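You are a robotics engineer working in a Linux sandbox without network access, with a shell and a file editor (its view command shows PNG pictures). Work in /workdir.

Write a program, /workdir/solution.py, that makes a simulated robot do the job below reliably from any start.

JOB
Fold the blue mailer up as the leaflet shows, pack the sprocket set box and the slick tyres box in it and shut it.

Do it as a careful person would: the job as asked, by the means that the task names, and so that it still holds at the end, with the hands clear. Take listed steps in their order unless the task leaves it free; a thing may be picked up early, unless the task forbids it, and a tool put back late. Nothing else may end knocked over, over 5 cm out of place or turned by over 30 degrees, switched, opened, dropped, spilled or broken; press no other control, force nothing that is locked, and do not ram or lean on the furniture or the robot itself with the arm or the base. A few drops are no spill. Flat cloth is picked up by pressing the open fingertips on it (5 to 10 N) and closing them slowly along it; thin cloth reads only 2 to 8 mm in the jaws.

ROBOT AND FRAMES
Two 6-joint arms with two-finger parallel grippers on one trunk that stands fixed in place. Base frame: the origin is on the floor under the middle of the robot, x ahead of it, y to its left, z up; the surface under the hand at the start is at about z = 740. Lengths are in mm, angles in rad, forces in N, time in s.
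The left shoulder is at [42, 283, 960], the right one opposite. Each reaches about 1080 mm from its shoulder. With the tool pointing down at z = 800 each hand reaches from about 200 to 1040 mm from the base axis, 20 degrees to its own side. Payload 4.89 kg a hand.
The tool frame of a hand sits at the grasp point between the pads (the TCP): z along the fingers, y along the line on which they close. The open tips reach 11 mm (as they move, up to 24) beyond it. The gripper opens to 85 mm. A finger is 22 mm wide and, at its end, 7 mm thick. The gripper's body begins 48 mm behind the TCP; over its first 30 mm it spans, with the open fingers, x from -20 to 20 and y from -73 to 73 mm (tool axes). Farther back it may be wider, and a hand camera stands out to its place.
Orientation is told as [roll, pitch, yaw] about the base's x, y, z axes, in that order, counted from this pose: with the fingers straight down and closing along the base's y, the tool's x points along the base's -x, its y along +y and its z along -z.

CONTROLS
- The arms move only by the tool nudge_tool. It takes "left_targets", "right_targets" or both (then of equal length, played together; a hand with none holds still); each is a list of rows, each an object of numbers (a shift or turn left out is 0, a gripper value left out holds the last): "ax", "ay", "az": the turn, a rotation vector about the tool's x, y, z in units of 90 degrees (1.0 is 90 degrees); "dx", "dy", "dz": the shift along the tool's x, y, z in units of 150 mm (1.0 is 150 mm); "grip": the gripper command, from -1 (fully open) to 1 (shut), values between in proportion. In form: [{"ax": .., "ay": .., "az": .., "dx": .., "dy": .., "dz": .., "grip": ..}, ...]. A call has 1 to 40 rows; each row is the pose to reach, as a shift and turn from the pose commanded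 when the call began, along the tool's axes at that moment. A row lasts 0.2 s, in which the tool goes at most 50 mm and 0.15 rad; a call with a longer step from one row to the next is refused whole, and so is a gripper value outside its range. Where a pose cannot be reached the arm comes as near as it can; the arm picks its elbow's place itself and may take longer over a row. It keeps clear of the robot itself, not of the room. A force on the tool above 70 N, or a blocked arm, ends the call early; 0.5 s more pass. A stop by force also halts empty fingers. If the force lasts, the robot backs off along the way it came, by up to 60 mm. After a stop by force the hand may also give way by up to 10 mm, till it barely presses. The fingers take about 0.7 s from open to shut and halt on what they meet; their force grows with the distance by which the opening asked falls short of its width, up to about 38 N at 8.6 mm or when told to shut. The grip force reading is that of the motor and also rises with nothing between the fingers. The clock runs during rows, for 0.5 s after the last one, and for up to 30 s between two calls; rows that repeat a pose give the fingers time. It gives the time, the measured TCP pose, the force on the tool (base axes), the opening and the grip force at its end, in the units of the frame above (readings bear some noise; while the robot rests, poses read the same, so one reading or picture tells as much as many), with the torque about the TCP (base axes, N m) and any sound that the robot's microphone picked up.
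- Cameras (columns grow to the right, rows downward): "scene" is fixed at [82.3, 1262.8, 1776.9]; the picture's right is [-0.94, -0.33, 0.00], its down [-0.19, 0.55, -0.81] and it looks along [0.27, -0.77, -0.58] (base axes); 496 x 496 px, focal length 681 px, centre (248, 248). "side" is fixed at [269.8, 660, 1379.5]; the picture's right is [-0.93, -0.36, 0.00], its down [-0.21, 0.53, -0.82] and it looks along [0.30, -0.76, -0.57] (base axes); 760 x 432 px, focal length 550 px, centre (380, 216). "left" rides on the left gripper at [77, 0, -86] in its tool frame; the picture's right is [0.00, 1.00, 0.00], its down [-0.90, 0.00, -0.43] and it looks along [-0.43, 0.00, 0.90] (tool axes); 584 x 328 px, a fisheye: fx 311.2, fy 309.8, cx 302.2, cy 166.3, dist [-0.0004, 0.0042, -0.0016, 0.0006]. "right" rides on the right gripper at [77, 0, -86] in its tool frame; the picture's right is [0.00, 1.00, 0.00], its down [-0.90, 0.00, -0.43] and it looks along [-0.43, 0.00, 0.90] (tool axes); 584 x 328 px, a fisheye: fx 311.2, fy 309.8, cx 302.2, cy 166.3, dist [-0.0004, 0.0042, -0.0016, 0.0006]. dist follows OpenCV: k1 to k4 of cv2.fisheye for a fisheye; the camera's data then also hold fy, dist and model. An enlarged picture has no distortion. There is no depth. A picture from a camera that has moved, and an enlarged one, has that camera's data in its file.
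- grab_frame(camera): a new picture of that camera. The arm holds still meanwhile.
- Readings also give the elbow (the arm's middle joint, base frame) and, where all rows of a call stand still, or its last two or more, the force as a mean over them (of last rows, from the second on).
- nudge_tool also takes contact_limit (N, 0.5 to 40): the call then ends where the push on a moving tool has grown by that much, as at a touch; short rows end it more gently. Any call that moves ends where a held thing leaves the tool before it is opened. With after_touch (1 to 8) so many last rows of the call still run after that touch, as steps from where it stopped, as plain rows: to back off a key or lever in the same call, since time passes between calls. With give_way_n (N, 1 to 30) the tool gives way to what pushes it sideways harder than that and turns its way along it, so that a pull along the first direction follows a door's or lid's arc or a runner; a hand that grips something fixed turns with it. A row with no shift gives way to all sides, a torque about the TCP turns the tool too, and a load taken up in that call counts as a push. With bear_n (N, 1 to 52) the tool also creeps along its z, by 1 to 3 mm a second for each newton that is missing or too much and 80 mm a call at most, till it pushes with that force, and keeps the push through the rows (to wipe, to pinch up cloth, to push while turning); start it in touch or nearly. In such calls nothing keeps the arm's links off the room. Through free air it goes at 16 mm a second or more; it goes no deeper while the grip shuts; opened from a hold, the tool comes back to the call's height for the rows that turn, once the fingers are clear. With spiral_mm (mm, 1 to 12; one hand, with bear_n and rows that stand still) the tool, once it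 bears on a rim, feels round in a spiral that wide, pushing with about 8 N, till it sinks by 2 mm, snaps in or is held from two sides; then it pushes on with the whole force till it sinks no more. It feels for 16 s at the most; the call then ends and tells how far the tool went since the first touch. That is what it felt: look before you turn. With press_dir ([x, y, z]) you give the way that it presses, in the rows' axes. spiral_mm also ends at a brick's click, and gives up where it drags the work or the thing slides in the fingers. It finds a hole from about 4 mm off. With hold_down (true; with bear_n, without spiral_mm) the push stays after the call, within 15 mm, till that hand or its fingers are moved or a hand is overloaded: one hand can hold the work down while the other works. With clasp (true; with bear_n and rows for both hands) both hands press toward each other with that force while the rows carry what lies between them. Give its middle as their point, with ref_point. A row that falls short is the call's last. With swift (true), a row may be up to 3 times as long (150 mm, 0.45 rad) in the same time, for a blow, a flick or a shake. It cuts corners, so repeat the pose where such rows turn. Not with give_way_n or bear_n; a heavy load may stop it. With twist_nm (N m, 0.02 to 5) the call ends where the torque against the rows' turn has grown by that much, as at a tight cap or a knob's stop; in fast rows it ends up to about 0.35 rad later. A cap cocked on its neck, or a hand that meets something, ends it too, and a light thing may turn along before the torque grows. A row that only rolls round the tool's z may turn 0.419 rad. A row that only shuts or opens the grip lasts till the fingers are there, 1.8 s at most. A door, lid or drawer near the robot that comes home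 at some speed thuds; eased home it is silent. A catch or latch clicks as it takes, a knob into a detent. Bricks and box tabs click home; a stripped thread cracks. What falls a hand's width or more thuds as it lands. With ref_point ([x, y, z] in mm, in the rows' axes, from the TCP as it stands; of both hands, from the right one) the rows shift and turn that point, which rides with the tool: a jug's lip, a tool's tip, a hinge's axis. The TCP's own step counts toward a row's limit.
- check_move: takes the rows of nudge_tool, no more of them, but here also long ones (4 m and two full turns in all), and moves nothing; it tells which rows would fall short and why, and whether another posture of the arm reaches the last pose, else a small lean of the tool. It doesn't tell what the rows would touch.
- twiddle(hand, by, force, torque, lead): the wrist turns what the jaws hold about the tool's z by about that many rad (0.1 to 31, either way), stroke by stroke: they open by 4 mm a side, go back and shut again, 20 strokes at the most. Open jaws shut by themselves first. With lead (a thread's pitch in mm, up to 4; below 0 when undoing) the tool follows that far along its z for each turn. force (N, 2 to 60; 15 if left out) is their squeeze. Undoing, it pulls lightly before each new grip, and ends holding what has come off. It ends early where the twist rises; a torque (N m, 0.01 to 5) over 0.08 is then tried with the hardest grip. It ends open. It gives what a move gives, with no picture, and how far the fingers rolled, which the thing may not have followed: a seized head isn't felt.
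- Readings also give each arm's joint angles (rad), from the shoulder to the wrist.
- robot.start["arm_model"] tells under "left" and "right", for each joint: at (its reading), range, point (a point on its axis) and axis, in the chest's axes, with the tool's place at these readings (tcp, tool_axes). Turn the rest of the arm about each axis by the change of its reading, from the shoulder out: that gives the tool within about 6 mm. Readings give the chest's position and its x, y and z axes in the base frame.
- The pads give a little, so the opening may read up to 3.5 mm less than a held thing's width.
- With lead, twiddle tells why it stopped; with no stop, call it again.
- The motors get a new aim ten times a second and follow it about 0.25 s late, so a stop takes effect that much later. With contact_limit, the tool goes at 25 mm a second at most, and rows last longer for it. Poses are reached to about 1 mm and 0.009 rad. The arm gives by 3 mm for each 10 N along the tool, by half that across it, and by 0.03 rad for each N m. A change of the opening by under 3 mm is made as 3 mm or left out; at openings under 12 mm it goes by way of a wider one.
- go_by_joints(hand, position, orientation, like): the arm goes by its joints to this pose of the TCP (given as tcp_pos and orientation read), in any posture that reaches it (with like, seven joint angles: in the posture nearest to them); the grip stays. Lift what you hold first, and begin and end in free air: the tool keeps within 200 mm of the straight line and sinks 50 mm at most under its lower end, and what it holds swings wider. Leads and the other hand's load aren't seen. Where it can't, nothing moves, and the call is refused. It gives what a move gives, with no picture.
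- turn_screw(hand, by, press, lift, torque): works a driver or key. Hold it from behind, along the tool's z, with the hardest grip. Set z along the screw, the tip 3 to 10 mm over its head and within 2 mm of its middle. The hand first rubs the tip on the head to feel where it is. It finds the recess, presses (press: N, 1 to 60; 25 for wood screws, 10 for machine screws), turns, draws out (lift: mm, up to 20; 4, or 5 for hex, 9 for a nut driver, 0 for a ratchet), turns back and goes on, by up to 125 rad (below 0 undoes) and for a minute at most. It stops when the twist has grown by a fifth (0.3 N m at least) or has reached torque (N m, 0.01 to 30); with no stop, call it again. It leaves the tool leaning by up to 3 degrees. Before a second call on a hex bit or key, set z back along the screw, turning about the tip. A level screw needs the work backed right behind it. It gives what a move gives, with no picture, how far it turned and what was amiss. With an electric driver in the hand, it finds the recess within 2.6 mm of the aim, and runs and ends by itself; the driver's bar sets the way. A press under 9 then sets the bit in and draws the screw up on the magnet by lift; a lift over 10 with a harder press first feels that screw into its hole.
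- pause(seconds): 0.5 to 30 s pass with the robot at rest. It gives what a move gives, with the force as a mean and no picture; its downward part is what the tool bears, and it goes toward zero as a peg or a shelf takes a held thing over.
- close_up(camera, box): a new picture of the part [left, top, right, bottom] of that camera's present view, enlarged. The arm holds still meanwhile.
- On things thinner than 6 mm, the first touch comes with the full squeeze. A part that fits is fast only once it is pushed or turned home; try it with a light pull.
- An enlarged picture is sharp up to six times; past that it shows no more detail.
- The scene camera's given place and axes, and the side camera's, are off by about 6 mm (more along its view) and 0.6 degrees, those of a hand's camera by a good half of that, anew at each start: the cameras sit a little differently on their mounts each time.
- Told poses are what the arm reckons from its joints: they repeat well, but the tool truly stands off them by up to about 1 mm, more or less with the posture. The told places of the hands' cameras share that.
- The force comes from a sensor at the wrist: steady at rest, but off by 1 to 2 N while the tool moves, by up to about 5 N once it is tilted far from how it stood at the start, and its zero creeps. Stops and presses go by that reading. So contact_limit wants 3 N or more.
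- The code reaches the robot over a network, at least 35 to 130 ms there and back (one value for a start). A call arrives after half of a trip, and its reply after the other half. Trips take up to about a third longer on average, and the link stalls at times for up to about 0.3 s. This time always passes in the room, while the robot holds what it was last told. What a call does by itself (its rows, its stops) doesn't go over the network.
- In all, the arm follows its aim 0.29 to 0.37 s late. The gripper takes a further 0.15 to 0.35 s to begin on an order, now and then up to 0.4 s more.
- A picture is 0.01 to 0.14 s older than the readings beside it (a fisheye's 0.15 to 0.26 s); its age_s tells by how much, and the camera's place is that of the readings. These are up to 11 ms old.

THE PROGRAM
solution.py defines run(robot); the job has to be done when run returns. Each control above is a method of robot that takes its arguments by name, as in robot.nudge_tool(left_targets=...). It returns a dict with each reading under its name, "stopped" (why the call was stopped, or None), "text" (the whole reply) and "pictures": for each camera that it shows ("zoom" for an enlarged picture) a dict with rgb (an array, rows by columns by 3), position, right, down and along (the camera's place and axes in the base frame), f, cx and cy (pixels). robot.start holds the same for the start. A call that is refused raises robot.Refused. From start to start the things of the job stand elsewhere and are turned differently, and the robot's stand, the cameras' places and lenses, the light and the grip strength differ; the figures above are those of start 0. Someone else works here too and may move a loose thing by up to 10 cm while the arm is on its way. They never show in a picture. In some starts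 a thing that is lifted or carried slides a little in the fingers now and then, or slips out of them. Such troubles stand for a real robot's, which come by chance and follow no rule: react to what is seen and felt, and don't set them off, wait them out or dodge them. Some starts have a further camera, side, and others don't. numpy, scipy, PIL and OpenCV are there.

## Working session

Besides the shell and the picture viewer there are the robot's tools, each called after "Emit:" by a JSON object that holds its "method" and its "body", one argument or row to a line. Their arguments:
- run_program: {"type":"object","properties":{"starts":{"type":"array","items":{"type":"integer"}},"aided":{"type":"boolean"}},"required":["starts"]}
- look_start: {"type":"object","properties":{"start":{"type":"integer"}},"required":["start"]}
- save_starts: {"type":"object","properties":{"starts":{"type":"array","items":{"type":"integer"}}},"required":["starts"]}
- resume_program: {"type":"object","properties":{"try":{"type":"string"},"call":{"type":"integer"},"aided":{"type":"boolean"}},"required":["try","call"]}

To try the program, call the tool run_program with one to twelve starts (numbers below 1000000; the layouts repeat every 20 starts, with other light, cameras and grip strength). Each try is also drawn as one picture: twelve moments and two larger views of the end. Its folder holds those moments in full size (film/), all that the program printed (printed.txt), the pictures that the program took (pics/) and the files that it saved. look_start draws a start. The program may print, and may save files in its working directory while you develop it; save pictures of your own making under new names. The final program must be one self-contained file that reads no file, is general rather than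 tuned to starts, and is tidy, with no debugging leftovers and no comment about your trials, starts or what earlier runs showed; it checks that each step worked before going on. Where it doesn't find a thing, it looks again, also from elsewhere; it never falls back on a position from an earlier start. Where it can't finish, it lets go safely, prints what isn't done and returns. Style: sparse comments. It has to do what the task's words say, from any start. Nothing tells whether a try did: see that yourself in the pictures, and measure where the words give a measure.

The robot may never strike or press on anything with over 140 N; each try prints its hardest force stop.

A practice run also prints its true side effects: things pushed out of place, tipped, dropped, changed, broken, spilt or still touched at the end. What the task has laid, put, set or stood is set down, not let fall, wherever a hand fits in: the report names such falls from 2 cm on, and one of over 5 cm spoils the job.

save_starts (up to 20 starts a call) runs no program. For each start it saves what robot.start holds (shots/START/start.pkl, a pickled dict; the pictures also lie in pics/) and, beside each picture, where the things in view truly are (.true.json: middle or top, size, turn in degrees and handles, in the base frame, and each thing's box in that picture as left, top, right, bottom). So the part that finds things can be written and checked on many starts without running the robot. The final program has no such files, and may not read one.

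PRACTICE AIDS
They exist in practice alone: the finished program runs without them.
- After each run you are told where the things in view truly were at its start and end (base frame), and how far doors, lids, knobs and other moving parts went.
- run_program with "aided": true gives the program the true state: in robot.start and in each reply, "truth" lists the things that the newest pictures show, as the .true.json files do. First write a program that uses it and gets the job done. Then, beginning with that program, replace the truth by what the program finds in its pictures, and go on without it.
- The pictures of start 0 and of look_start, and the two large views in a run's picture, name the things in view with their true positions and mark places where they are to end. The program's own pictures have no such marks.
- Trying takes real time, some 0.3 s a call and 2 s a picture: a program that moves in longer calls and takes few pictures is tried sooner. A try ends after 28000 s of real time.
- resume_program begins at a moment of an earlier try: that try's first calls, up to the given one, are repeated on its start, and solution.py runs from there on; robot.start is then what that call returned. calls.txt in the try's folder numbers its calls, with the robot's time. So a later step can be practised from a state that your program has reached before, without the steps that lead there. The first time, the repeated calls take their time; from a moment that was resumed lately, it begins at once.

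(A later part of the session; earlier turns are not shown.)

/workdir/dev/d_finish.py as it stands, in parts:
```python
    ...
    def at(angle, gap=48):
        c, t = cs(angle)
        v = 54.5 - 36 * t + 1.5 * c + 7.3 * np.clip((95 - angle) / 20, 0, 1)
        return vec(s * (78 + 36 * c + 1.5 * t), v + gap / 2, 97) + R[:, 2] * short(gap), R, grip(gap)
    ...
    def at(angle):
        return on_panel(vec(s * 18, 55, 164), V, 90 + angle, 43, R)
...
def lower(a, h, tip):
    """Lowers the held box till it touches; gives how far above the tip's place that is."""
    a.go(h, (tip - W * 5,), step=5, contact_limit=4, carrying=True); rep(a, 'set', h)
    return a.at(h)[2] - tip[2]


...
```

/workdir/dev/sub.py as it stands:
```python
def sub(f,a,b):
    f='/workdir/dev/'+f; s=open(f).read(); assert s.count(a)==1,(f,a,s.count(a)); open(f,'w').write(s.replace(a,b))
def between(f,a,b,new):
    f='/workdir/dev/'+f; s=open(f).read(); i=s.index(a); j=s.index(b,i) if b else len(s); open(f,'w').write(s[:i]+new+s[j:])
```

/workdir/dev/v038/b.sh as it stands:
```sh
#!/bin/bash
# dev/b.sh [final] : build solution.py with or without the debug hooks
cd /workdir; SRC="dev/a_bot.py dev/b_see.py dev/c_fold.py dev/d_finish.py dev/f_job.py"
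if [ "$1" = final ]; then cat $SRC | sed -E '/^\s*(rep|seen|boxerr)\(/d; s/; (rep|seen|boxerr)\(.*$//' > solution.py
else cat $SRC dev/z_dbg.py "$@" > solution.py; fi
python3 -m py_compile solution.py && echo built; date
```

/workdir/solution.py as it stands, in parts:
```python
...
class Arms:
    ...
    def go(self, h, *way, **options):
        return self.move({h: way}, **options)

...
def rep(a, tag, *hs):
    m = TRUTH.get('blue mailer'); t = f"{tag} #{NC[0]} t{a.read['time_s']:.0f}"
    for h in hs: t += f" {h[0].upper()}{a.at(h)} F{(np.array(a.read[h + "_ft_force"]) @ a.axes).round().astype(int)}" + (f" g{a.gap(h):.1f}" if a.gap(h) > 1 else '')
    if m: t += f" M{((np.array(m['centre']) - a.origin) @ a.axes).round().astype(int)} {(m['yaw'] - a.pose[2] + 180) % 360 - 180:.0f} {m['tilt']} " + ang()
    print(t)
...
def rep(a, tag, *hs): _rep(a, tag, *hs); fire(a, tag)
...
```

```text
truly, at the end (base frame, mm): blue mailer middle [428.0, -16.0, 741.0], turned -90.0 degrees; sprocket set box middle [438.0, -50.0, 752.0], turned 1.0 degrees; blue mailer inside top [432.0, -16.0, 743.0], turned -90.0 degrees; slick tyres box middle [433.0, 19.0, 752.0], turned 3.0 degrees; blue mailer left wall top middle [427.0, 64.0, 804.0], turned to 93.3 degrees (shut 90.0, open 0.0); blue mailer right wall top middle [428.0, -97.0, 804.0], turned to 93.8 degrees (shut 90.0, open 0.0); blue mailer left back ear middle [455.0, 64.0, 771.0], turned to 89.5 degrees (shut 90.0, open 0.0); blue mailer right back ear middle [457.0, -96.0, 771.0], turned to 89.9 degrees (shut 90.0, open 0.0); blue mailer left outer wall middle [427.0, 67.0, 773.0], turned to 89.6 degrees (shut 90.0, open 0.0); blue mailer right outer wall middle [428.0, -100.0, 773.0], turned to 89.6 degrees (shut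 90.0, open 0.0); blue mailer left lid wing middle [429.0, 54.0, 779.0], turned to 94.0 degrees (shut 90.0, open 0.0); blue mailer right lid wing middle [430.0, -87.0, 779.0], turned to 93.2 degrees (shut 90.0, open 0.0); blue mailer left inner wall middle [427.0, 60.0, 773.0], turned to 86.0 degrees (shut 90.0, open 0.0); blue mailer right inner wall middle [428.0, -93.0, 773.0], turned to 85.5 degrees (shut 90.0, open 0.0); blue mailer right front ear middle [399.0, -97.0, 772.0], turned to 89.7 degrees (shut 90.0, open 0.0); blue mailer left front ear middle [398.0, 63.0, 772.0], turned to 89.4 degrees (shut 90.0, open 0.0)
truly, parts that move: blue mailer right inner wall turns from 90 (shut) to 0 (open) degrees: -0 at the start, -0 to 108.8 on the way, 85.5 at the end; blue mailer right wall top turns from 90 (shut) to 0 (open) degrees: -0 at the start, -1.3 to 98.1 on the way, 93.8 at the end; blue mailer left lid wing turns from 90 (shut) to 0 (open) degrees: 0 at the start, -0.1 to 162 on the way, 94 at the end; blue mailer tuck flap turns from 90 (shut) to 0 (open) degrees: -0 at the start, -0 to 121.2 on the way, 88.2 at the end; blue mailer right outer wall turns from 90 (shut) to 0 (open) degrees: -0 at the start, -0.1 to 90.4 on the way, 89.6 at the end; blue mailer right front ear turns from 90 (shut) to 0 (open) degrees: -0 at the start, -38.4 to 158.7 on the way, 89.7 at the end; blue mailer lid turns from 90 (shut) to 0 (open) degrees: -0 at the start, -5 to 91.5 on the way, 91.4 at the end; blue mailer right back ear turns from 90 (shut) to 0 (open) degrees: 0 at the start, -17.6 to 161.7 on the way, 89.9 at the end

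start 13: the program ran to its end; ended at 577 s after 266 calls; force stops 0; side effects: none; picture: runs/052_start13/film.png
truly, at the start (base frame, mm): blue mailer middle [451.0, -15.0, 741.0], turned -83.0 degrees; sprocket set box middle [577.0, 275.0, 749.0], turned 129.0 degrees; blue mailer inside top [455.0, -14.0, 743.0], turned -83.0 degrees; slick tyres box middle [509.0, -392.0, 749.0], turned 1.0 degrees; blue mailer right inner wall middle [474.0, -197.0, 741.0], turned to -0.0 degrees (shut 90.0, open 0.0); blue mailer right wall top middle [469.0, -163.0, 741.0], turned to -0.0 degrees (shut 90.0, open 0.0); blue mailer right back ear middle [544.0, -106.0, 741.0], turned to 0.0 degrees (shut 90.0, open 0.0); blue mailer left lid wing middle [602.0, 100.0, 741.0], turned to 0.0 degrees (shut 90.0, open 0.0); blue mailer right outer wall middle [465.0, -129.0, 741.0], turned to -0.0 degrees (shut 90.0, open 0.0); blue mailer right lid wing middle [626.0, -88.0, 741.0], turned to 0.0 degrees (shut 90.0, open 0.0); blue mailer left back ear middle [519.0, 97.0, 741.0], turned to 0.0 degrees (shut 90.0, open 0.0); blue mailer right front ear middle [383.0, -127.0, 741.0], turned to -0.0 degrees (shut 90.0, open 0.0); blue mailer tuck flap middle [691.0, 16.0, 741.0], turned to -0.0 degrees (shut 90.0, open 0.0); blue mailer left inner wall middle [428.0, 168.0, 741.0], turned to -0.0 degrees (shut 90.0, open 0.0); blue mailer left wall top middle [432.0, 134.0, 741.0], turned to -0.0 degrees (shut 90.0, open 0.0); blue mailer lid middle [614.0, 6.0, 741.0], turned to -0.0 degrees (shut 90.0, open 0.0)
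truly, at the end (base frame, mm): blue mailer middle [451.0, -11.0, 741.0], turned -89.0 degrees; sprocket set box middle [461.0, -46.0, 752.0], turned 179.0 degrees; blue mailer inside top [455.0, -11.0, 743.0], turned -89.0 degrees; slick tyres box middle [458.0, 25.0, 752.0], turned 1.0 degrees; blue mailer right wall top middle [453.0, -91.0, 804.0], turned to 93.9 degrees (shut 90.0, open 0.0); blue mailer left wall top middle [450.0, 69.0, 804.0], turned to 93.2 degrees (shut 90.0, open 0.0); blue mailer right back ear middle [481.0, -90.0, 771.0], turned to 90.0 degrees (shut 90.0, open 0.0); blue mailer right outer wall middle [453.0, -94.0, 773.0], turned to 89.6 degrees (shut 90.0, open 0.0); blue mailer left back ear middle [478.0, 70.0, 771.0], turned to 89.5 degrees (shut 90.0, open 0.0); blue mailer right lid wing middle [454.0, -81.0, 779.0], turned to 93.3 degrees (shut 90.0, open 0.0); blue mailer left outer wall middle [450.0, 73.0, 773.0], turned to 89.6 degrees (shut 90.0, open 0.0); blue mailer left lid wing middle [451.0, 60.0, 779.0], turned to 92.9 degrees (shut 90.0, open 0.0); blue mailer right inner wall middle [453.0, -87.0, 773.0], turned to 85.5 degrees (shut 90.0, open 0.0); blue mailer left inner wall middle [450.0, 66.0, 773.0], turned to 86.1 degrees (shut 90.0, open 0.0); blue mailer right front ear middle [424.0, -91.0, 772.0], turned to 89.9 degrees (shut 90.0, open 0.0); blue mailer left front ear middle [420.0, 69.0, 772.0], turned to 89.4 degrees (shut 90.0, open 0.0)
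truly, parts that move: blue mailer right inner wall turns from 90 (shut) to 0 (open) degrees: -0 at the start, -0 to 110.8 on the way, 85.5 at the end; blue mailer right wall top turns from 90 (shut) to 0 (open) degrees: -0 at the start, -1.3 to 97.8 on the way, 93.9 at the end; blue mailer right back ear turns from 90 (shut) to 0 (open) degrees: 0 at the start, -18.5 to 161.2 on the way, 90 at the end; blue mailer left lid wing turns from 90 (shut) to 0 (open) degrees: 0 at the start, -0.3 to 160.4 on the way, 92.9 at the end; blue mailer right outer wall turns from 90 (shut) to 0 (open) degrees: -0 at the start, -0 to 90.5 on the way, 89.6 at the end; blue mailer right lid wing turns from 90 (shut) to 0 (open) degrees: 0 at the start, -0.2 to 160.6 on the way, 93.3 at the end; blue mailer left back ear turns from 90 (shut) to 0 (open) degrees: 0 at the start, -18.5 to 150.6 on the way, 89.5 at the end; blue mailer right front ear turns from 90 (shut) to 0 (open) degrees: -0 at the start, -41.7 to 159.7 on the way, 89.9 at the end

start 7: the program ran to its end; ended at 609 s after 281 calls; force stops 0; side effects: none; picture: runs/052_start7/film.png
truly, at the start (base frame, mm): blue mailer middle [479.0, 65.0, 741.0], turned -67.0 degrees; sprocket set box middle [546.0, 364.0, 749.0], turned -58.0 degrees; blue mailer inside top [483.0, 67.0, 743.0], turned -67.0 degrees; slick tyres box middle [547.0, -229.0, 749.0], turned 112.0 degrees; blue mailer right inner wall middle [550.0, -105.0, 741.0], turned to -0.0 degrees (shut 90.0, open 0.0); blue mailer right wall top middle [537.0, -73.0, 741.0], turned to -0.0 degrees (shut 90.0, open 0.0); blue mailer right outer wall middle [524.0, -41.0, 741.0], turned to -0.0 degrees (shut 90.0, open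 0.0); blue mailer right front ear middle [444.0, -61.0, 741.0], turned to -0.0 degrees (shut 90.0, open 0.0); mailer leaflet middle [878.0, 187.0, 873.0], turned -87.0 degrees; blue mailer right back ear middle [594.0, 2.0, 741.0], turned to 0.0 degrees (shut 90.0, open 0.0); blue mailer left lid wing middle [595.0, 216.0, 741.0], turned to 0.0 degrees (shut 90.0, open 0.0); blue mailer tuck flap middle [703.0, 158.0, 741.0], turned to -0.0 degrees (shut 90.0, open 0.0); blue mailer front wall middle [403.0, 33.0, 741.0], turned to 0.0 degrees (shut 90.0, open 0.0); blue mailer right lid wing middle [668.0, 41.0, 741.0], turned to 0.0 degrees (shut 90.0, open 0.0); blue mailer back wall middle [556.0, 97.0, 741.0], turned to -0.0 degrees (shut 90.0, open 0.0); blue mailer lid middle [631.0, 128.0, 741.0], turned to -0.0 degrees (shut 90.0, open 0.0)
truly, at the end (base frame, mm): blue mailer middle [473.0, 69.0, 741.0], turned -89.0 degrees; sprocket set box middle [484.0, 34.0, 752.0], turned 1.0 degrees; blue mailer inside top [477.0, 69.0, 743.0], turned -89.0 degrees; slick tyres box middle [480.0, 104.0, 752.0], turned -178.0 degrees; blue mailer left wall top middle [472.0, 150.0, 804.0], turned to 93.9 degrees (shut 90.0, open 0.0); blue mailer right wall top middle [475.0, -11.0, 804.0], turned to 93.9 degrees (shut 90.0, open 0.0); blue mailer left back ear middle [500.0, 150.0, 771.0], turned to 89.5 degrees (shut 90.0, open 0.0); blue mailer left outer wall middle [472.0, 153.0, 773.0], turned to 89.6 degrees (shut 90.0, open 0.0); blue mailer right back ear middle [503.0, -10.0, 771.0], turned to 89.8 degrees (shut 90.0, open 0.0); blue mailer right outer wall middle [475.0, -14.0, 773.0], turned to 89.6 degrees (shut 90.0, open 0.0); blue mailer left lid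 wing middle [473.0, 140.0, 779.0], turned to 94.1 degrees (shut 90.0, open 0.0); blue mailer right lid wing middle [476.0, -1.0, 779.0], turned to 93.3 degrees (shut 90.0, open 0.0); blue mailer left inner wall middle [472.0, 146.0, 773.0], turned to 85.4 degrees (shut 90.0, open 0.0); blue mailer right inner wall middle [475.0, -7.0, 773.0], turned to 85.4 degrees (shut 90.0, open 0.0); blue mailer right front ear middle [445.0, -11.0, 772.0], turned to 89.7 degrees (shut 90.0, open 0.0); blue mailer left front ear middle [443.0, 149.0, 772.0], turned to 89.4 degrees (shut 90.0, open 0.0)
truly, parts that move: blue mailer right inner wall turns from 90 (shut) to 0 (open) degrees: -0 at the start, -0 to 108.8 on the way, 85.4 at the end; blue mailer right wall top turns from 90 (shut) to 0 (open) degrees: -0 at the start, -1.7 to 97.9 on the way, 93.9 at the end; blue mailer right outer wall turns from 90 (shut) to 0 (open) degrees: -0 at the start, -0.2 to 90.5 on the way, 89.6 at the end; blue mailer right front ear turns from 90 (shut) to 0 (open) degrees: -0 at the start, -31.9 to 157.5 on the way, 89.7 at the end; blue mailer right back ear turns from 90 (shut) to 0 (open) degrees: 0 at the start, -20.8 to 160.4 on the way, 89.8 at the end; blue mailer left lid wing turns from 90 (shut) to 0 (open) degrees: 0 at the start, -0.4 to 161.4 on the way, 94.1 at the end; blue mailer tuck flap turns from 90 (shut) to 0 (open) degrees: -0 at the start, -0 to 121.3 on the way, 88.2 at the end; blue mailer front wall turns from 90 (shut) to 0 (open) degrees: 0 at the start, 0 to 148.1 on the way, 89.2 at the end

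start 83123: the program ran to its end; ended at 551 s after 253 calls; force stops 0; side effects: none; picture: runs/052_start83123/film.png
truly, at the start (base frame, mm): blue mailer middle [460.0, 57.0, 741.0], turned -100.0 degrees; sprocket set box middle [528.0, 359.0, 749.0], turned 138.0 degrees; blue mailer inside top [464.0, 56.0, 743.0], turned -100.0 degrees; slick tyres box middle [587.0, -302.0, 749.0], turned -169.0 degrees; blue mailer right back ear middle [523.0, -58.0, 741.0], turned to 0.0 degrees (shut 90.0, open 0.0); blue mailer right inner wall middle [429.0, -124.0, 741.0], turned to -0.0 degrees (shut 90.0, open 0.0); blue mailer right lid wing middle [606.0, -64.0, 741.0], turned to 0.0 degrees (shut 90.0, open 0.0); blue mailer right wall top middle [435.0, -91.0, 741.0], turned to -0.0 degrees (shut 90.0, open 0.0); blue mailer right outer wall middle [441.0, -57.0, 741.0], turned to -0.0 degrees (shut 90.0, open 0.0); blue mailer back wall middle [542.0, 43.0, 741.0], turned to -0.0 degrees (shut 90.0, open 0.0); blue mailer lid middle [622.0, 29.0, 741.0], turned to -0.0 degrees (shut 90.0, open 0.0); blue mailer right front ear middle [362.0, -31.0, 741.0], turned to -0.0 degrees (shut 90.0, open 0.0); blue mailer left inner wall middle [491.0, 238.0, 741.0], turned to -0.0 degrees (shut 90.0, open 0.0); blue mailer tuck flap middle [699.0, 16.0, 741.0], turned to -0.0 degrees (shut 90.0, open 0.0); blue mailer left wall top middle [485.0, 205.0, 741.0], turned to -0.0 degrees (shut 90.0, open 0.0); blue mailer left back ear middle [558.0, 144.0, 741.0], turned to 0.0 degrees (shut 90.0, open 0.0)
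truly, at the end (base frame, mm): blue mailer middle [453.0, -1.0, 741.0], turned -91.0 degrees; sprocket set box middle [463.0, -36.0, 752.0], turned 180.0 degrees; blue mailer inside top [457.0, -1.0, 743.0], turned -91.0 degrees; slick tyres box middle [461.0, 34.0, 752.0], turned -180.0 degrees; blue mailer right wall top middle [452.0, -81.0, 804.0], turned to 93.7 degrees (shut 90.0, open 0.0); blue mailer left wall top middle [454.0, 79.0, 804.0], turned to 93.8 degrees (shut 90.0, open 0.0); blue mailer right back ear middle [480.0, -81.0, 771.0], turned to 89.5 degrees (shut 90.0, open 0.0); blue mailer right outer wall middle [452.0, -84.0, 773.0], turned to 89.6 degrees (shut 90.0, open 0.0); blue mailer right lid wing middle [454.0, -71.0, 779.0], turned to 95.4 degrees (shut 90.0, open 0.0); blue mailer left back ear middle [482.0, 79.0, 771.0], turned to 89.5 degrees (shut 90.0, open 0.0); blue mailer left outer wall middle [454.0, 83.0, 773.0], turned to 89.6 degrees (shut 90.0, open 0.0); blue mailer left lid wing middle [455.0, 70.0, 779.0], turned to 92.8 degrees (shut 90.0, open 0.0); blue mailer right inner wall middle [452.0, -77.0, 773.0], turned to 85.6 degrees (shut 90.0, open 0.0); blue mailer left inner wall middle [454.0, 76.0, 773.0], turned to 85.5 degrees (shut 90.0, open 0.0); blue mailer right front ear middle [423.0, -81.0, 772.0], turned to 89.4 degrees (shut 90.0, open 0.0); blue mailer left front ear middle [424.0, 80.0, 772.0], turned to 89.4 degrees (shut 90.0, open 0.0)
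truly, parts that move: blue mailer right back ear turns from 90 (shut) to 0 (open) degrees: 0 at the start, -19.4 to 153.7 on the way, 89.5 at the end; blue mailer right inner wall turns from 90 (shut) to 0 (open) degrees: -0 at the start, -0 to 110.6 on the way, 85.6 at the end; blue mailer right lid wing turns from 90 (shut) to 0 (open) degrees: 0 at the start, -0.2 to 164.5 on the way, 95.4 at the end; blue mailer right wall top turns from 90 (shut) to 0 (open) degrees: -0 at the start, -0 to 98.2 on the way, 93.7 at the end; blue mailer right outer wall turns from 90 (shut) to 0 (open) degrees: -0 at the start, -0 to 90.4 on the way, 89.6 at the end; blue mailer back wall turns from 90 (shut) to 0 (open) degrees: -0 at the start, -0 to 145 on the way, 89.4 at the end; blue mailer lid turns from 90 (shut) to 0 (open) degrees: -0 at the start, -5 to 91.5 on the way, 91.4 at the end; blue mailer right front ear turns from 90 (shut) to 0 (open) degrees: -0 at the start, -38.1 to 157.8 on the way, 89.4 at the end

start 84012: the program ran to its end; ended at 587 s after 269 calls; force stops 0; side effects: none; picture: runs/052_start84012/film.png
truly, at the start (base frame, mm): blue mailer middle [386.0, 12.0, 741.0], turned -40.0 degrees; sprocket set box middle [469.0, 325.0, 749.0], turned -51.0 degrees; blue mailer inside top [389.0, 15.0, 743.0], turned -40.0 degrees; slick tyres box middle [455.0, -304.0, 749.0], turned 134.0 degrees; blue mailer right inner wall middle [527.0, -106.0, 741.0], turned to -0.0 degrees (shut 90.0, open 0.0); blue mailer tuck flap middle [542.0, 198.0, 741.0], turned to -0.0 degrees (shut 90.0, open 0.0); blue mailer right wall top middle [501.0, -84.0, 741.0], turned to -0.0 degrees (shut 90.0, open 0.0); blue mailer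 right outer wall middle [475.0, -62.0, 741.0], turned to -0.0 degrees (shut 90.0, open 0.0); blue mailer right front ear middle [413.0, -117.0, 741.0], turned to -0.0 degrees (shut 90.0, open 0.0); blue mailer lid middle [492.0, 138.0, 741.0], turned to -0.0 degrees (shut 90.0, open 0.0); blue mailer right lid wing middle [565.0, 77.0, 741.0], turned to 0.0 degrees (shut 90.0, open 0.0); blue mailer right back ear middle [517.0, 9.0, 741.0], turned to 0.0 degrees (shut 90.0, open 0.0); blue mailer left lid wing middle [419.0, 199.0, 741.0], turned to 0.0 degrees (shut 90.0, open 0.0); mailer leaflet middle [868.0, -37.0, 873.0], turned -85.0 degrees; blue mailer back wall middle [440.0, 76.0, 741.0], turned to -0.0 degrees (shut 90.0, open 0.0); blue mailer front wall middle [333.0, -52.0, 741.0], turned to 0.0 degrees (shut 90.0, open 0.0)
truly, at the end (base frame, mm): blue mailer middle [408.0, 22.0, 741.0], turned -89.0 degrees; sprocket set box middle [419.0, -13.0, 752.0], turned 2.0 degrees; blue mailer inside top [412.0, 23.0, 743.0], turned -89.0 degrees; slick tyres box middle [414.0, 57.0, 752.0], turned -178.0 degrees; blue mailer right wall top middle [410.0, -58.0, 804.0], turned to 93.9 degrees (shut 90.0, open 0.0); blue mailer left wall top middle [406.0, 103.0, 804.0], turned to 93.4 degrees (shut 90.0, open 0.0); blue mailer right outer wall middle [410.0, -61.0, 773.0], turned to 89.6 degrees (shut 90.0, open 0.0); blue mailer left back ear middle [434.0, 103.0, 771.0], turned to 89.5 degrees (shut 90.0, open 0.0); blue mailer right back ear middle [438.0, -57.0, 771.0], turned to 89.8 degrees (shut 90.0, open 0.0); blue mailer right lid wing middle [411.0, -49.0, 779.0], turned to 92.5 degrees (shut 90.0, open 0.0); blue mailer left outer wall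 middle [406.0, 106.0, 773.0], turned to 89.6 degrees (shut 90.0, open 0.0); blue mailer left lid wing middle [408.0, 93.0, 779.0], turned to 92.3 degrees (shut 90.0, open 0.0); blue mailer right inner wall middle [410.0, -54.0, 773.0], turned to 85.4 degrees (shut 90.0, open 0.0); blue mailer left inner wall middle [406.0, 99.0, 773.0], turned to 85.9 degrees (shut 90.0, open 0.0); blue mailer right front ear middle [381.0, -58.0, 772.0], turned to 89.8 degrees (shut 90.0, open 0.0); blue mailer left front ear middle [377.0, 102.0, 772.0], turned to 89.4 degrees (shut 90.0, open 0.0)
truly, parts that move: blue mailer right inner wall turns from 90 (shut) to 0 (open) degrees: -0 at the start, -0 to 108.9 on the way, 85.4 at the end; blue mailer tuck flap turns from 90 (shut) to 0 (open) degrees: -0 at the start, -0.3 to 124.2 on the way, 88.2 at the end; blue mailer right wall top turns from 90 (shut) to 0 (open) degrees: -0 at the start, -1.6 to 98 on the way, 93.9 at the end; blue mailer right outer wall turns from 90 (shut) to 0 (open) degrees: -0 at the start, -0.2 to 90.5 on the way, 89.6 at the end; blue mailer right front ear turns from 90 (shut) to 0 (open) degrees: -0 at the start, -34.1 to 159.8 on the way, 89.8 at the end; blue mailer lid turns from 90 (shut) to 0 (open) degrees: -0 at the start, -4.9 to 91.5 on the way, 91.4 at the end; blue mailer right lid wing turns from 90 (shut) to 0 (open) degrees: 0 at the start, 0 to 159.9 on the way, 92.5 at the end; blue mailer right back ear turns from 90 (shut) to 0 (open) degrees: 0 at the start, -23.7 to 159.7 on the way, 89.8 at the end
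```

```bash
cd /workdir && cp dev/final_049.py solution.py; mkdir -p dev/v052; cp dev/{a_bot,b_see,c_fold,d_finish,f_job}.py dev/v052/; for r in runs/052_*; do echo "## ${r#runs/052_start}: $(grep -E '^(  pick|INJECT|Packing|Folding|Turning|Rolling|Shutting|Moving|Stopped|The mailer|   !|set |down #|flat #)' $r/log.txt | grep -v -E "click|^down.* R\[.*R|^down.*g[0-9]{2}" | sed -E 's/ F\[[^]]*\]//g; s/ M\[.*//; s/ #[0-9]+ t[0-9]+//; s/\[.(stopped in row|the fingers)/ /' | cut -c1-75 | tr '\n' '|')"; done
```

```text
## 0: down R[-0. -51. 3.3] g2.7|flat R[-0.4 -52.1 3.4] g2.7|down L[-196. -0.3 13.7] R[54.7 60.6 121.5] g2.7|INJECT sag (10, 5)|set L[31.3 -6.3 20.6] g49.1|INJECT sag (-10, 5)|set R[-34. -8. 24.] g45.1|The mailer is folded, packed and shut.|
## 11: down L[-0.4 -54. 15.1] g2.7|flat L[0.7 -54.1 4.4] g2.7|set L[-355.5 -80. 7.3] g49.1|INJECT put|set L[32.4 -7.6 12.1] g49.6|set R[-34.1 -7.5 12.6] g45.2|The mailer is folded, packed and shut.|
## 13: down R[0.2 -49. 3.7] g2.9|flat R[1.2 -50. 4. ] g2.9|down L[-195.9 0.5 14.1] R[54. 61.5 121.3] g2.9|INJECT sag (-14, 6)|set L[33.2 -8.1 24. ] g49.6|INJECT sag (14, 6)|set R[-34.3 -8.6 24.9] g45.1|The mailer is folded, packed and shut.|
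## 15: down L[0.6 -52.4 4.2] g2.9|flat L[-0.1 -52.2 3.9] g2.9|down L[-196.1 0. 14. ] R[53.3 60.8 122.8] g3.1|set R[312.4 -100.4 6.8] g45.5|INJECT put|set L[32.5 -7.9 12.2] g49.7|set R[329.8 110.2 20.8] g45.2|set R[-34.4 -7. 11.8] g45.2|The mailer is folded, packed and shut.|
## 17: down R[0.8 -52.1 3.9] g2.9|flat R[-0.3 -51.4 4.1] g2.9|down L[-195.7 0.2 14.1] R[54.2 60.3 121.2] g3.1|set R[244.9 -118.5 7.6] g45.1|INJECT put|set L[31.8 -8.2 11.6] g49.2|set R[330.4 110.3 7.1] g45.1|set R[-34.6 -7.3 12.5] g45.1|The mailer is folded, packed and shut.|
## 2: down L[-1.4 -50.4 5.7] g2.7|flat L[0. -51.3 3.9] g2.7|down L[-196.3 0.1 14. ] R[53.7 61.1 122.6] g2.7|set L[-339.2 -74.9 6.6] g49.2|INJECT put|set L[32.8 -7.3 11.8] g49.2|set R[-33.5 -8.2 12.8] g45.3|The mailer is folded, packed and shut.|
## 7: down R[-0.3 -50.7 3. ] g2.9|set L[-330.3 110.2 3.3] g49.1|set R[330.3 109.3 3.8] g45.2|flat R[-0. -51.3 2.9] g2.9|down L[-196.7 -0.1 13.9] R[53.3 60.5 121.5] g2.9|set L[32.5 -8. 12.4] g49.7|set R[-34.5 -7.3 11.7] g45.2|The mailer is folded, packed and shut.|
## 83123: down L[0.7 -52. 3. ] g2.7|flat L[-0.4 -51.8 2.9] g2.7|set L[32.6 -7.8 12.2] g49.0|set R[-33.9 -7.8 12.7] g45.6|The mailer is folded, packed and shut.|
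## 84012: down R[-0.6 -52. 3.8] g2.8|flat R[1.1 -44.6 39.4] g2.8|down L[-195.8 0.5 14. ] R[53.7 60.1 120.3] g3.2|set L[32.4 -7.6 11.5] g49.6|set R[-34.5 -7.7 12.2] g45.2|The mailer is folded, packed and shut.|
## 9: down L[0.1 -50.9 3.6] g3.0|flat L[1.1 -50.4 3.8] g3.0|set R[342.9 -60.8 7.3] g45.5|INJECT put|set L[32.7 -8.6 11.8] g49.6|set R[-35.3 -7.3 11.5] g45.5|The mailer is folded, packed and shut.|
```

```bash
cd /workdir && grep -B4 -A7 "^down" runs/052_start11/log.txt | head -14 | cut -c1-170; echo; grep -B5 -A7 "^flat" runs/052_start84012/log.txt | cut -c1-170; echo;  grep -A48 "INJECT put" runs/052_start15/log.txt | grep -v "^see\|^box \[" | tail -26 | cut -c1-170; grep -h "^pick" runs/052_start{11,2,9,17}/log.txt | tr '\n' ' '; grep -h "^true" runs/052_start{0,13}/log.txt | tr '\n' ' '
```

```text
== Turning the blank #30 t53 M[0 1 2] 0 0 FW88 LFE-21 RFE-21
see 0 97730 0.01 [461.9 38.1 -186.2] err[-0.1 1.1 -0.2] FW87/88 BW1/0 L-0/-0 TF0/-0
touch-0.1 #35 t60 M[0 1 1] 0 0
pinch #36 t63 L[-0.3 -53.3 3.2] F[0 -1 1] g2.7 M[1 -1 2] 0 0 FW90
down #38 t72 L[-0.4 -54. 15.1] F[-1 0 1] g2.7 M[0 -3 2] 0 0 FW87
see 0 180973 0.00 [412.5 -28.7 -90.2] err[0.5 1.3 -0.2] FW87/87 BW-0/-0 L1/-0 TF1/-0
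sprocket set box[0.4, 0.89, 0.37, 0.91] #43 t80 M[1 0 2] 0 0
box [451. 315.3 -27. ] err[2. 3.3 -1. ]
slick tyres box[0.85, 0.3, 0.82, 0.31] #43 t80 M[1 0 2] 0 0
box [523. -308.2 -1. ] err[0. -4.2 1. ]
== Folding the back wall #43 t80 M[1 0 2] 0 0
see 0 86237 0.01 [412.4 -29.3 -90.3] err[0.4 0.7 -0.3] FW87/87 BW0/-0 L-0/-0 TF1/-0
--
see 0 91725 0.04 [407.6 -28.5 -90.6] err[0.6 0.5 -0.6] FW89/88 BW70/70 L2/0 TF-2/0

see 0 85735 0.00 [398.4 25.1 -89.8] err[-0.6 1.1 0.2] FW87/86 BW-1/0 L1/-0 TF0/-0
touch0.1 #48 t92 M[0 1 2] -0 0
pinch #49 t94 R[0.9 -51.5 3.4] F[0 0 0] g2.8 M[0 1 2] -0 0 FW90
touch-1.4 #52 t101 M[0 1 2] -0 0
tipped #54 t109 L[-58.5 90.6 8.9] F[1 -2 32] R[1.9 2.9 97.8] F[2 -9 7] g7.2 M[2 16 35] 1 41 BW41 LOW4
flat #58 t119 R[1.1 -44.6 39.4] F[0 -1 1] g2.8 M[0 3 2] -0 0 FW97 BW14 LOW1
under #59 t122 L[-55.9 219.2 79. ] F[0 -2 0] M[0 3 7] -0 6 FW103 BW22 L2
touch-0.3 #64 t134 M[3 -1 9] -0 4 FW86 BW24 ROW2
held #65 t136 R[140.1 0.3 1.7] F[-5 -2 35] g80.4 M[3 -1 9] -0 4
a52 #66 t138 L[-56.1 165.7 121.5] F[2 -2 1] M[3 0 2] -0 0 BW16 ROW-0
a64 #67 t140 L[-56.5 105.7 81.1] F[2 -1 1] M[3 0 2] -0 0
a90 #68 t142 L[-54.6 63.4 73.9] F[1 0 1] R[140.1 0.5 1.6] F[-5 -1 34] g80.8 M[3 0 2] -0 0
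over #70 t150 L[-45.6 14.8 30.8] F[0 0 0] R[140.2 0.7 1.6] F[-4 -1 35] g80.8 M[3 0 2] -1 0

set #193 t437 L[32.5 -7.9 12.2] F[0 0 0] g49.7 M[2 0 1] -1 0
slid #194 t438 L[31.9 -0.2 13.9] F[0 -1 -1] g49.7 M[2 0 1] -1 0
true sproc [31. 11. 11.] 1 0
true slick [306. -90. 8.] 45 0
sprocket set box[0.82, 0.81, 0.82, 0.83, 0.64, 0.64, 0.63, 0.6] #199 t444 M[1 -1 1] -1 0
slick tyres box[0.76, 0.21, 0.03, 0.03, 0.77, 0.31, 0.05, 0.05] #199 t444 M[1 -1 1] -1 0
== Packing the slick tyres box #199 t444 M[1 -1 1] -1 0
! 200 ["right hand would fall short: row 2 (row 2: the arm would meet the robot's body; short by
! 201 ['every row is in reach']
! 202 ["right hand would fall short: row 2 (row 2: the arm would meet the robot's body; short by
! 203 ['every row is in reach']
pick slick -25
box0.90 #206 t452 R[312.9 -104.9 62.8] F[-1 2 1] g71.2 M[1 -1 1] -1 0
grip #209 t457 R[312.9 -104.7 8.4] F[-1 2 1] g45.5 M[1 -1 1] -1 0
set #211 t461 R[329.8 110.2 20.8] F[-1 2 0] g45.2 M[1 -1 1] -1 0
true sproc [31. 11. 11.] 1 0
true slick [318. 125. 8.] 46 0
slick tyres box[0.27, 0.19, 0.04, 0.03, 0.89, 0.3, 0.05, 0.05] #216 t467 M[1 -1 1] -1 0
== Packing the slick tyres box #216 t467 M[1 -1 1] -1 0
! 217 ['every row is in reach']
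pick slick 5
box0.89 #220 t472 R[330.6 111. 58.6] F[0 0 0] g72.3 M[1 -1 1] -1 0
grip #223 t478 R[326.3 111.1 3.4] F[1 0 0] g45.5 M[1 -1 1] -1 0
over #226 t484 R[-34.8 -8.1 105.7] F[0 -1 0] g45.5 M[1 -1 1] -1 0
set #227 t488 R[-34.4 -7. 11.8] F[0 -1 1] g45.2 M[1 -1 1] -1 0
slid #228 t490 R[-34.5 0.4 13.3] F[0 -1 0] g45.2 M[1 1 1] -1 0
pick sproc -25 pick sproc 5 pick slick 5 pick sproc 25 pick sproc 5 pick slick 5 pick slick -25 pick sproc 5 pick slick 5 pick slick -25 pick sproc 5 pick slick -25 pick slick 5 true sproc [-265. 189. 8.] -2 0 true slick [300. 80. 8.] -34 0 true sproc [33. 11. 11.] 0 0 true slick [302. 73. 8.] -35 0 true sproc [34. 10. 11.] 0 0 true slick [-35. 7. 11.] 3 0 true sproc [33. 11. 11.] 1 0 true slick [-36. 6. 11.] 3 0 true sproc [33. 10. 11.] 1 0 true slick [-36. 5. 11.] 3 0 true sproc [34. 10. 11.] 1 0 true slick [-35. 5. 11.] 3 0 true sproc [-285. 141. 8.] -52 0 true slick [381. 61. 8.] 0 0 true sproc [34. 8. 11.] -3 0 true slick [382. 52. 8.] -1 0 true sproc [35. 9. 11.] -3 0 true slick [-35. 8. 11.] -1 0 true sproc [34. 8. 11.] -2 0 true slick [-36. 8. 11.] 0 0 true sproc [35. 9. 11.] -3 0 true slick [-35. 8. 11.] 0 0 true sproc [35. 9. 11.] -2 0 true slick [-36. 8. 11.] 0 0 
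```

```bash
cd /workdir && python3 - <<'E'
exec(open('/workdir/dev/sub.py').read())
sub('d_finish.py', '''    """Lowers the held box till it touches; gives how far above the tip's place that is."""
    a.go(h, (tip - W * 5,), step=5, contact_limit=4, carrying=True); rep(a, 'set', h)
    return a.at(h)[2] - tip[2]
''', '''    """Lowers the held box till it touches, twice if that comes early; gives how far above the tip's place that is."""
    for newton in (4, 6):
        a.go(h, (tip - W * 5,), step=5, contact_limit=newton, carrying=True); rep(a, 'set', h)
        if a.at(h)[2] - tip[2] < 6:
            break
    return a.at(h)[2] - tip[2]
''')
E
dev/b.sh final && cp solution.py dev/final_053.py && mkdir -p dev/v053 && cp dev/{a_bot,b_see,c_fold,d_finish,f_job}.py dev/v053/ && diff dev/final_049.py solution.py; python3 -m pyflakes solution.py 2>&1 | head; grep -n "rep(\|seen(\|boxerr\|open(" solution.py
```

```text
built
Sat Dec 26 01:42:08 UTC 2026
10a11
> UPRIGHT = 5         # lean of the hand that packs a box, in degrees
82a84,87
>     def in_base(self, tip, R):
>         R = self.axes @ R
>         return self.origin + self.axes @ tip - R[:, 2] * TIP, R
> 
104a110,117
>     def target(self, h, tip, R, g):
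>         (p0, R0), (p, R) = self.cmd[h], self.in_base(tip, R)
>         shift, spin = (p - p0) @ R0 / 150, Rotation.from_matrix(R0.T @ R).as_rotvec() / (np.pi / 2)
>         return dict(zip(('dx', 'dy', 'dz', 'ax', 'ay', 'az', 'grip'), map(float, (*shift, *spin, np.clip(g, -1, 1)))))
> 
>     def reaches(self, h, *way):
>         return 'fall short' not in self.call('check_move', **{h + '_targets': [self.target(h, *point) for point in way]})['text']
> 
129,139c142,143
<             args, ends = {}, {}
<             for h in rows:
<                 p0, R0 = self.cmd[h]
<                 args[h + '_targets'] = []
<                 for tip, R, g in rows[h][:40]:
<                     R = self.axes @ R
<                     p = self.origin + self.axes @ tip - R[:, 2] * TIP
<                     shift, spin = (p - p0) @ R0 / 150, Rotation.from_matrix(R0.T @ R).as_rotvec() / (np.pi / 2)
<                     args[h + '_targets'].append(dict(zip(('dx', 'dy', 'dz', 'ax', 'ay', 'az', 'grip'),
<                                                          map(float, (*shift, *spin, np.clip(g, -1, 1))))))
<                     ends[h] = p, R
---
>             args = {h + '_targets': [self.target(h, *row) for row in r[:40]] for h, r in rows.items()}
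>             ends = {h: self.in_base(*r[:40][-1][:2]) for h, r in rows.items()}
502c506,507
<     a.go(h, at(8, 15, 0), *way, at(8, 15, 1), at(0, 0, 1), step=22, turn=.1, carrying=True)
---
>     a.go(h, at(8, 15, 0), *way, at(12, 36, 1), step=22, turn=.1, carrying=True)
>     a.go(h, at(8, 15, 1), at(0, 0, 1), step=5, contact_limit=14, carrying=True)
524c529
<     a.go(h, *map(at, (24, 16, 8, 0)), step=20, carrying=True)
---
>     a.go(h, *map(at, (24, 16, 8, 0)), step=5, contact_limit=14, carrying=True)
783c788,805
< def pick(a, name):
---
> def grasp(a, name, tilt, height, toward=V):
>     """Way point with the open jaws across a box, the hand leaning along it."""
>     width = BOXES[name][1][1]
>     centre, along = a.beside(a.boxes[name], toward)
>     R = aim(np.degrees(np.arctan2(-along[1], -along[0])), tilt, -along)
>     return centre - along * 11 + W * (height + 5 + 11 * abs(cs(tilt)[1]) - short(width)), R, grip(width + 26)
> 
> 
> def grasp_tilt(a, name):
>     """Close to the robot, only a leaning hand reaches a box."""
>     for tilt in (UPRIGHT, -25, 25):
>         tip, R, g = grasp(a, name, tilt, 0)
>         if a.reaches(hand(box_side(a, name)), grasp(a, name, tilt, 135), (tip - V * 15, R, g)):
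>             return tilt
>     return UPRIGHT
> 
> 
> def pick(a, name, tilt):
786,793c808,809
<     h, along = hand(s), V
< 
<     def grasp(height):
<         nonlocal along
<         centre, along = a.beside(a.boxes[name], along)
<         R = aim(np.degrees(np.arctan2(-along[1], -along[0])), 5, -along)
<         return centre - along * 11 + W * (height + 6 - short(width)), R, grip(width + 26)
<     a.go(h, grasp(135))
---
>     h, along = hand(s), a.beside(a.boxes[name])[1]
>     a.go(h, grasp(a, name, tilt, 135, along))
796c812
<         a.go(h, grasp(55), dwell=.4)
---
>         a.go(h, grasp(a, name, tilt, 55, along), dwell=.4)
805,806c821,822
<     a.go(h, grasp(24), step=20)
<     if a.go(h, grasp(0), step=5, contact_limit=8):
---
>     a.go(h, grasp(a, name, tilt, 24, along), step=20)
>     if a.go(h, grasp(a, name, tilt, 0, along), step=5, contact_limit=8):
814,815c830,834
<     """Lowers the held box till it touches; gives how far above the tip's place that is."""
<     a.go(h, (tip - W * 5,), step=5, contact_limit=4, carrying=True)
---
>     """Lowers the held box till it touches, twice if that comes early; gives how far above the tip's place that is."""
>     for newton in (4, 6):
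>         a.go(h, (tip - W * 5,), step=5, contact_limit=newton, carrying=True)
>         if a.at(h)[2] - tip[2] < 6:
>             break
825c844
<     s = pick(a, name)
---
>     s = pick(a, name, grasp_tilt(a, name))
836,837c855,856
<     s = pick(a, name)
<     h, R, z, tilt = hand(s), aim(270, 5), 6 - short(width), rot(V, -k * 15)
---
>     s = pick(a, name, UPRIGHT)
>     h, R, z, tilt = hand(s), aim(270, UPRIGHT), 6 - short(width), rot(V, -k * 15)
839a859
>     beside, above = vec(s * 175, -20, z + 98), place + W * 93       # clear of the wall even if the box sags in the jaws
842c862
<     a.go(h, (vec(s * 165, -8, z + 78), R), (place + W * 74, tilt @ R), step=30, carrying=True)
---
>     a.go(h, (beside, R), (above - V * 12, tilt @ R), (above,), step=30, carrying=True)
848c868
<         a.go(h, (place + W * 85,), (wait + W * 75, R), step=30, carrying=True)
---
>         a.go(h, (above,), (beside, R), (wait + W * 30,), step=30, carrying=True)
861c881
<     """Packs a box or, if the hand cannot get at it, pushes the tray away from it."""
---
>     """Packs a box or, if an upright hand cannot get at it, first makes way for that."""
863a884,885
>     elif grasp_tilt(a, name) != UPRIGHT:
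>         move_aside(a, name)
python3.13: No module named pyflakes
```

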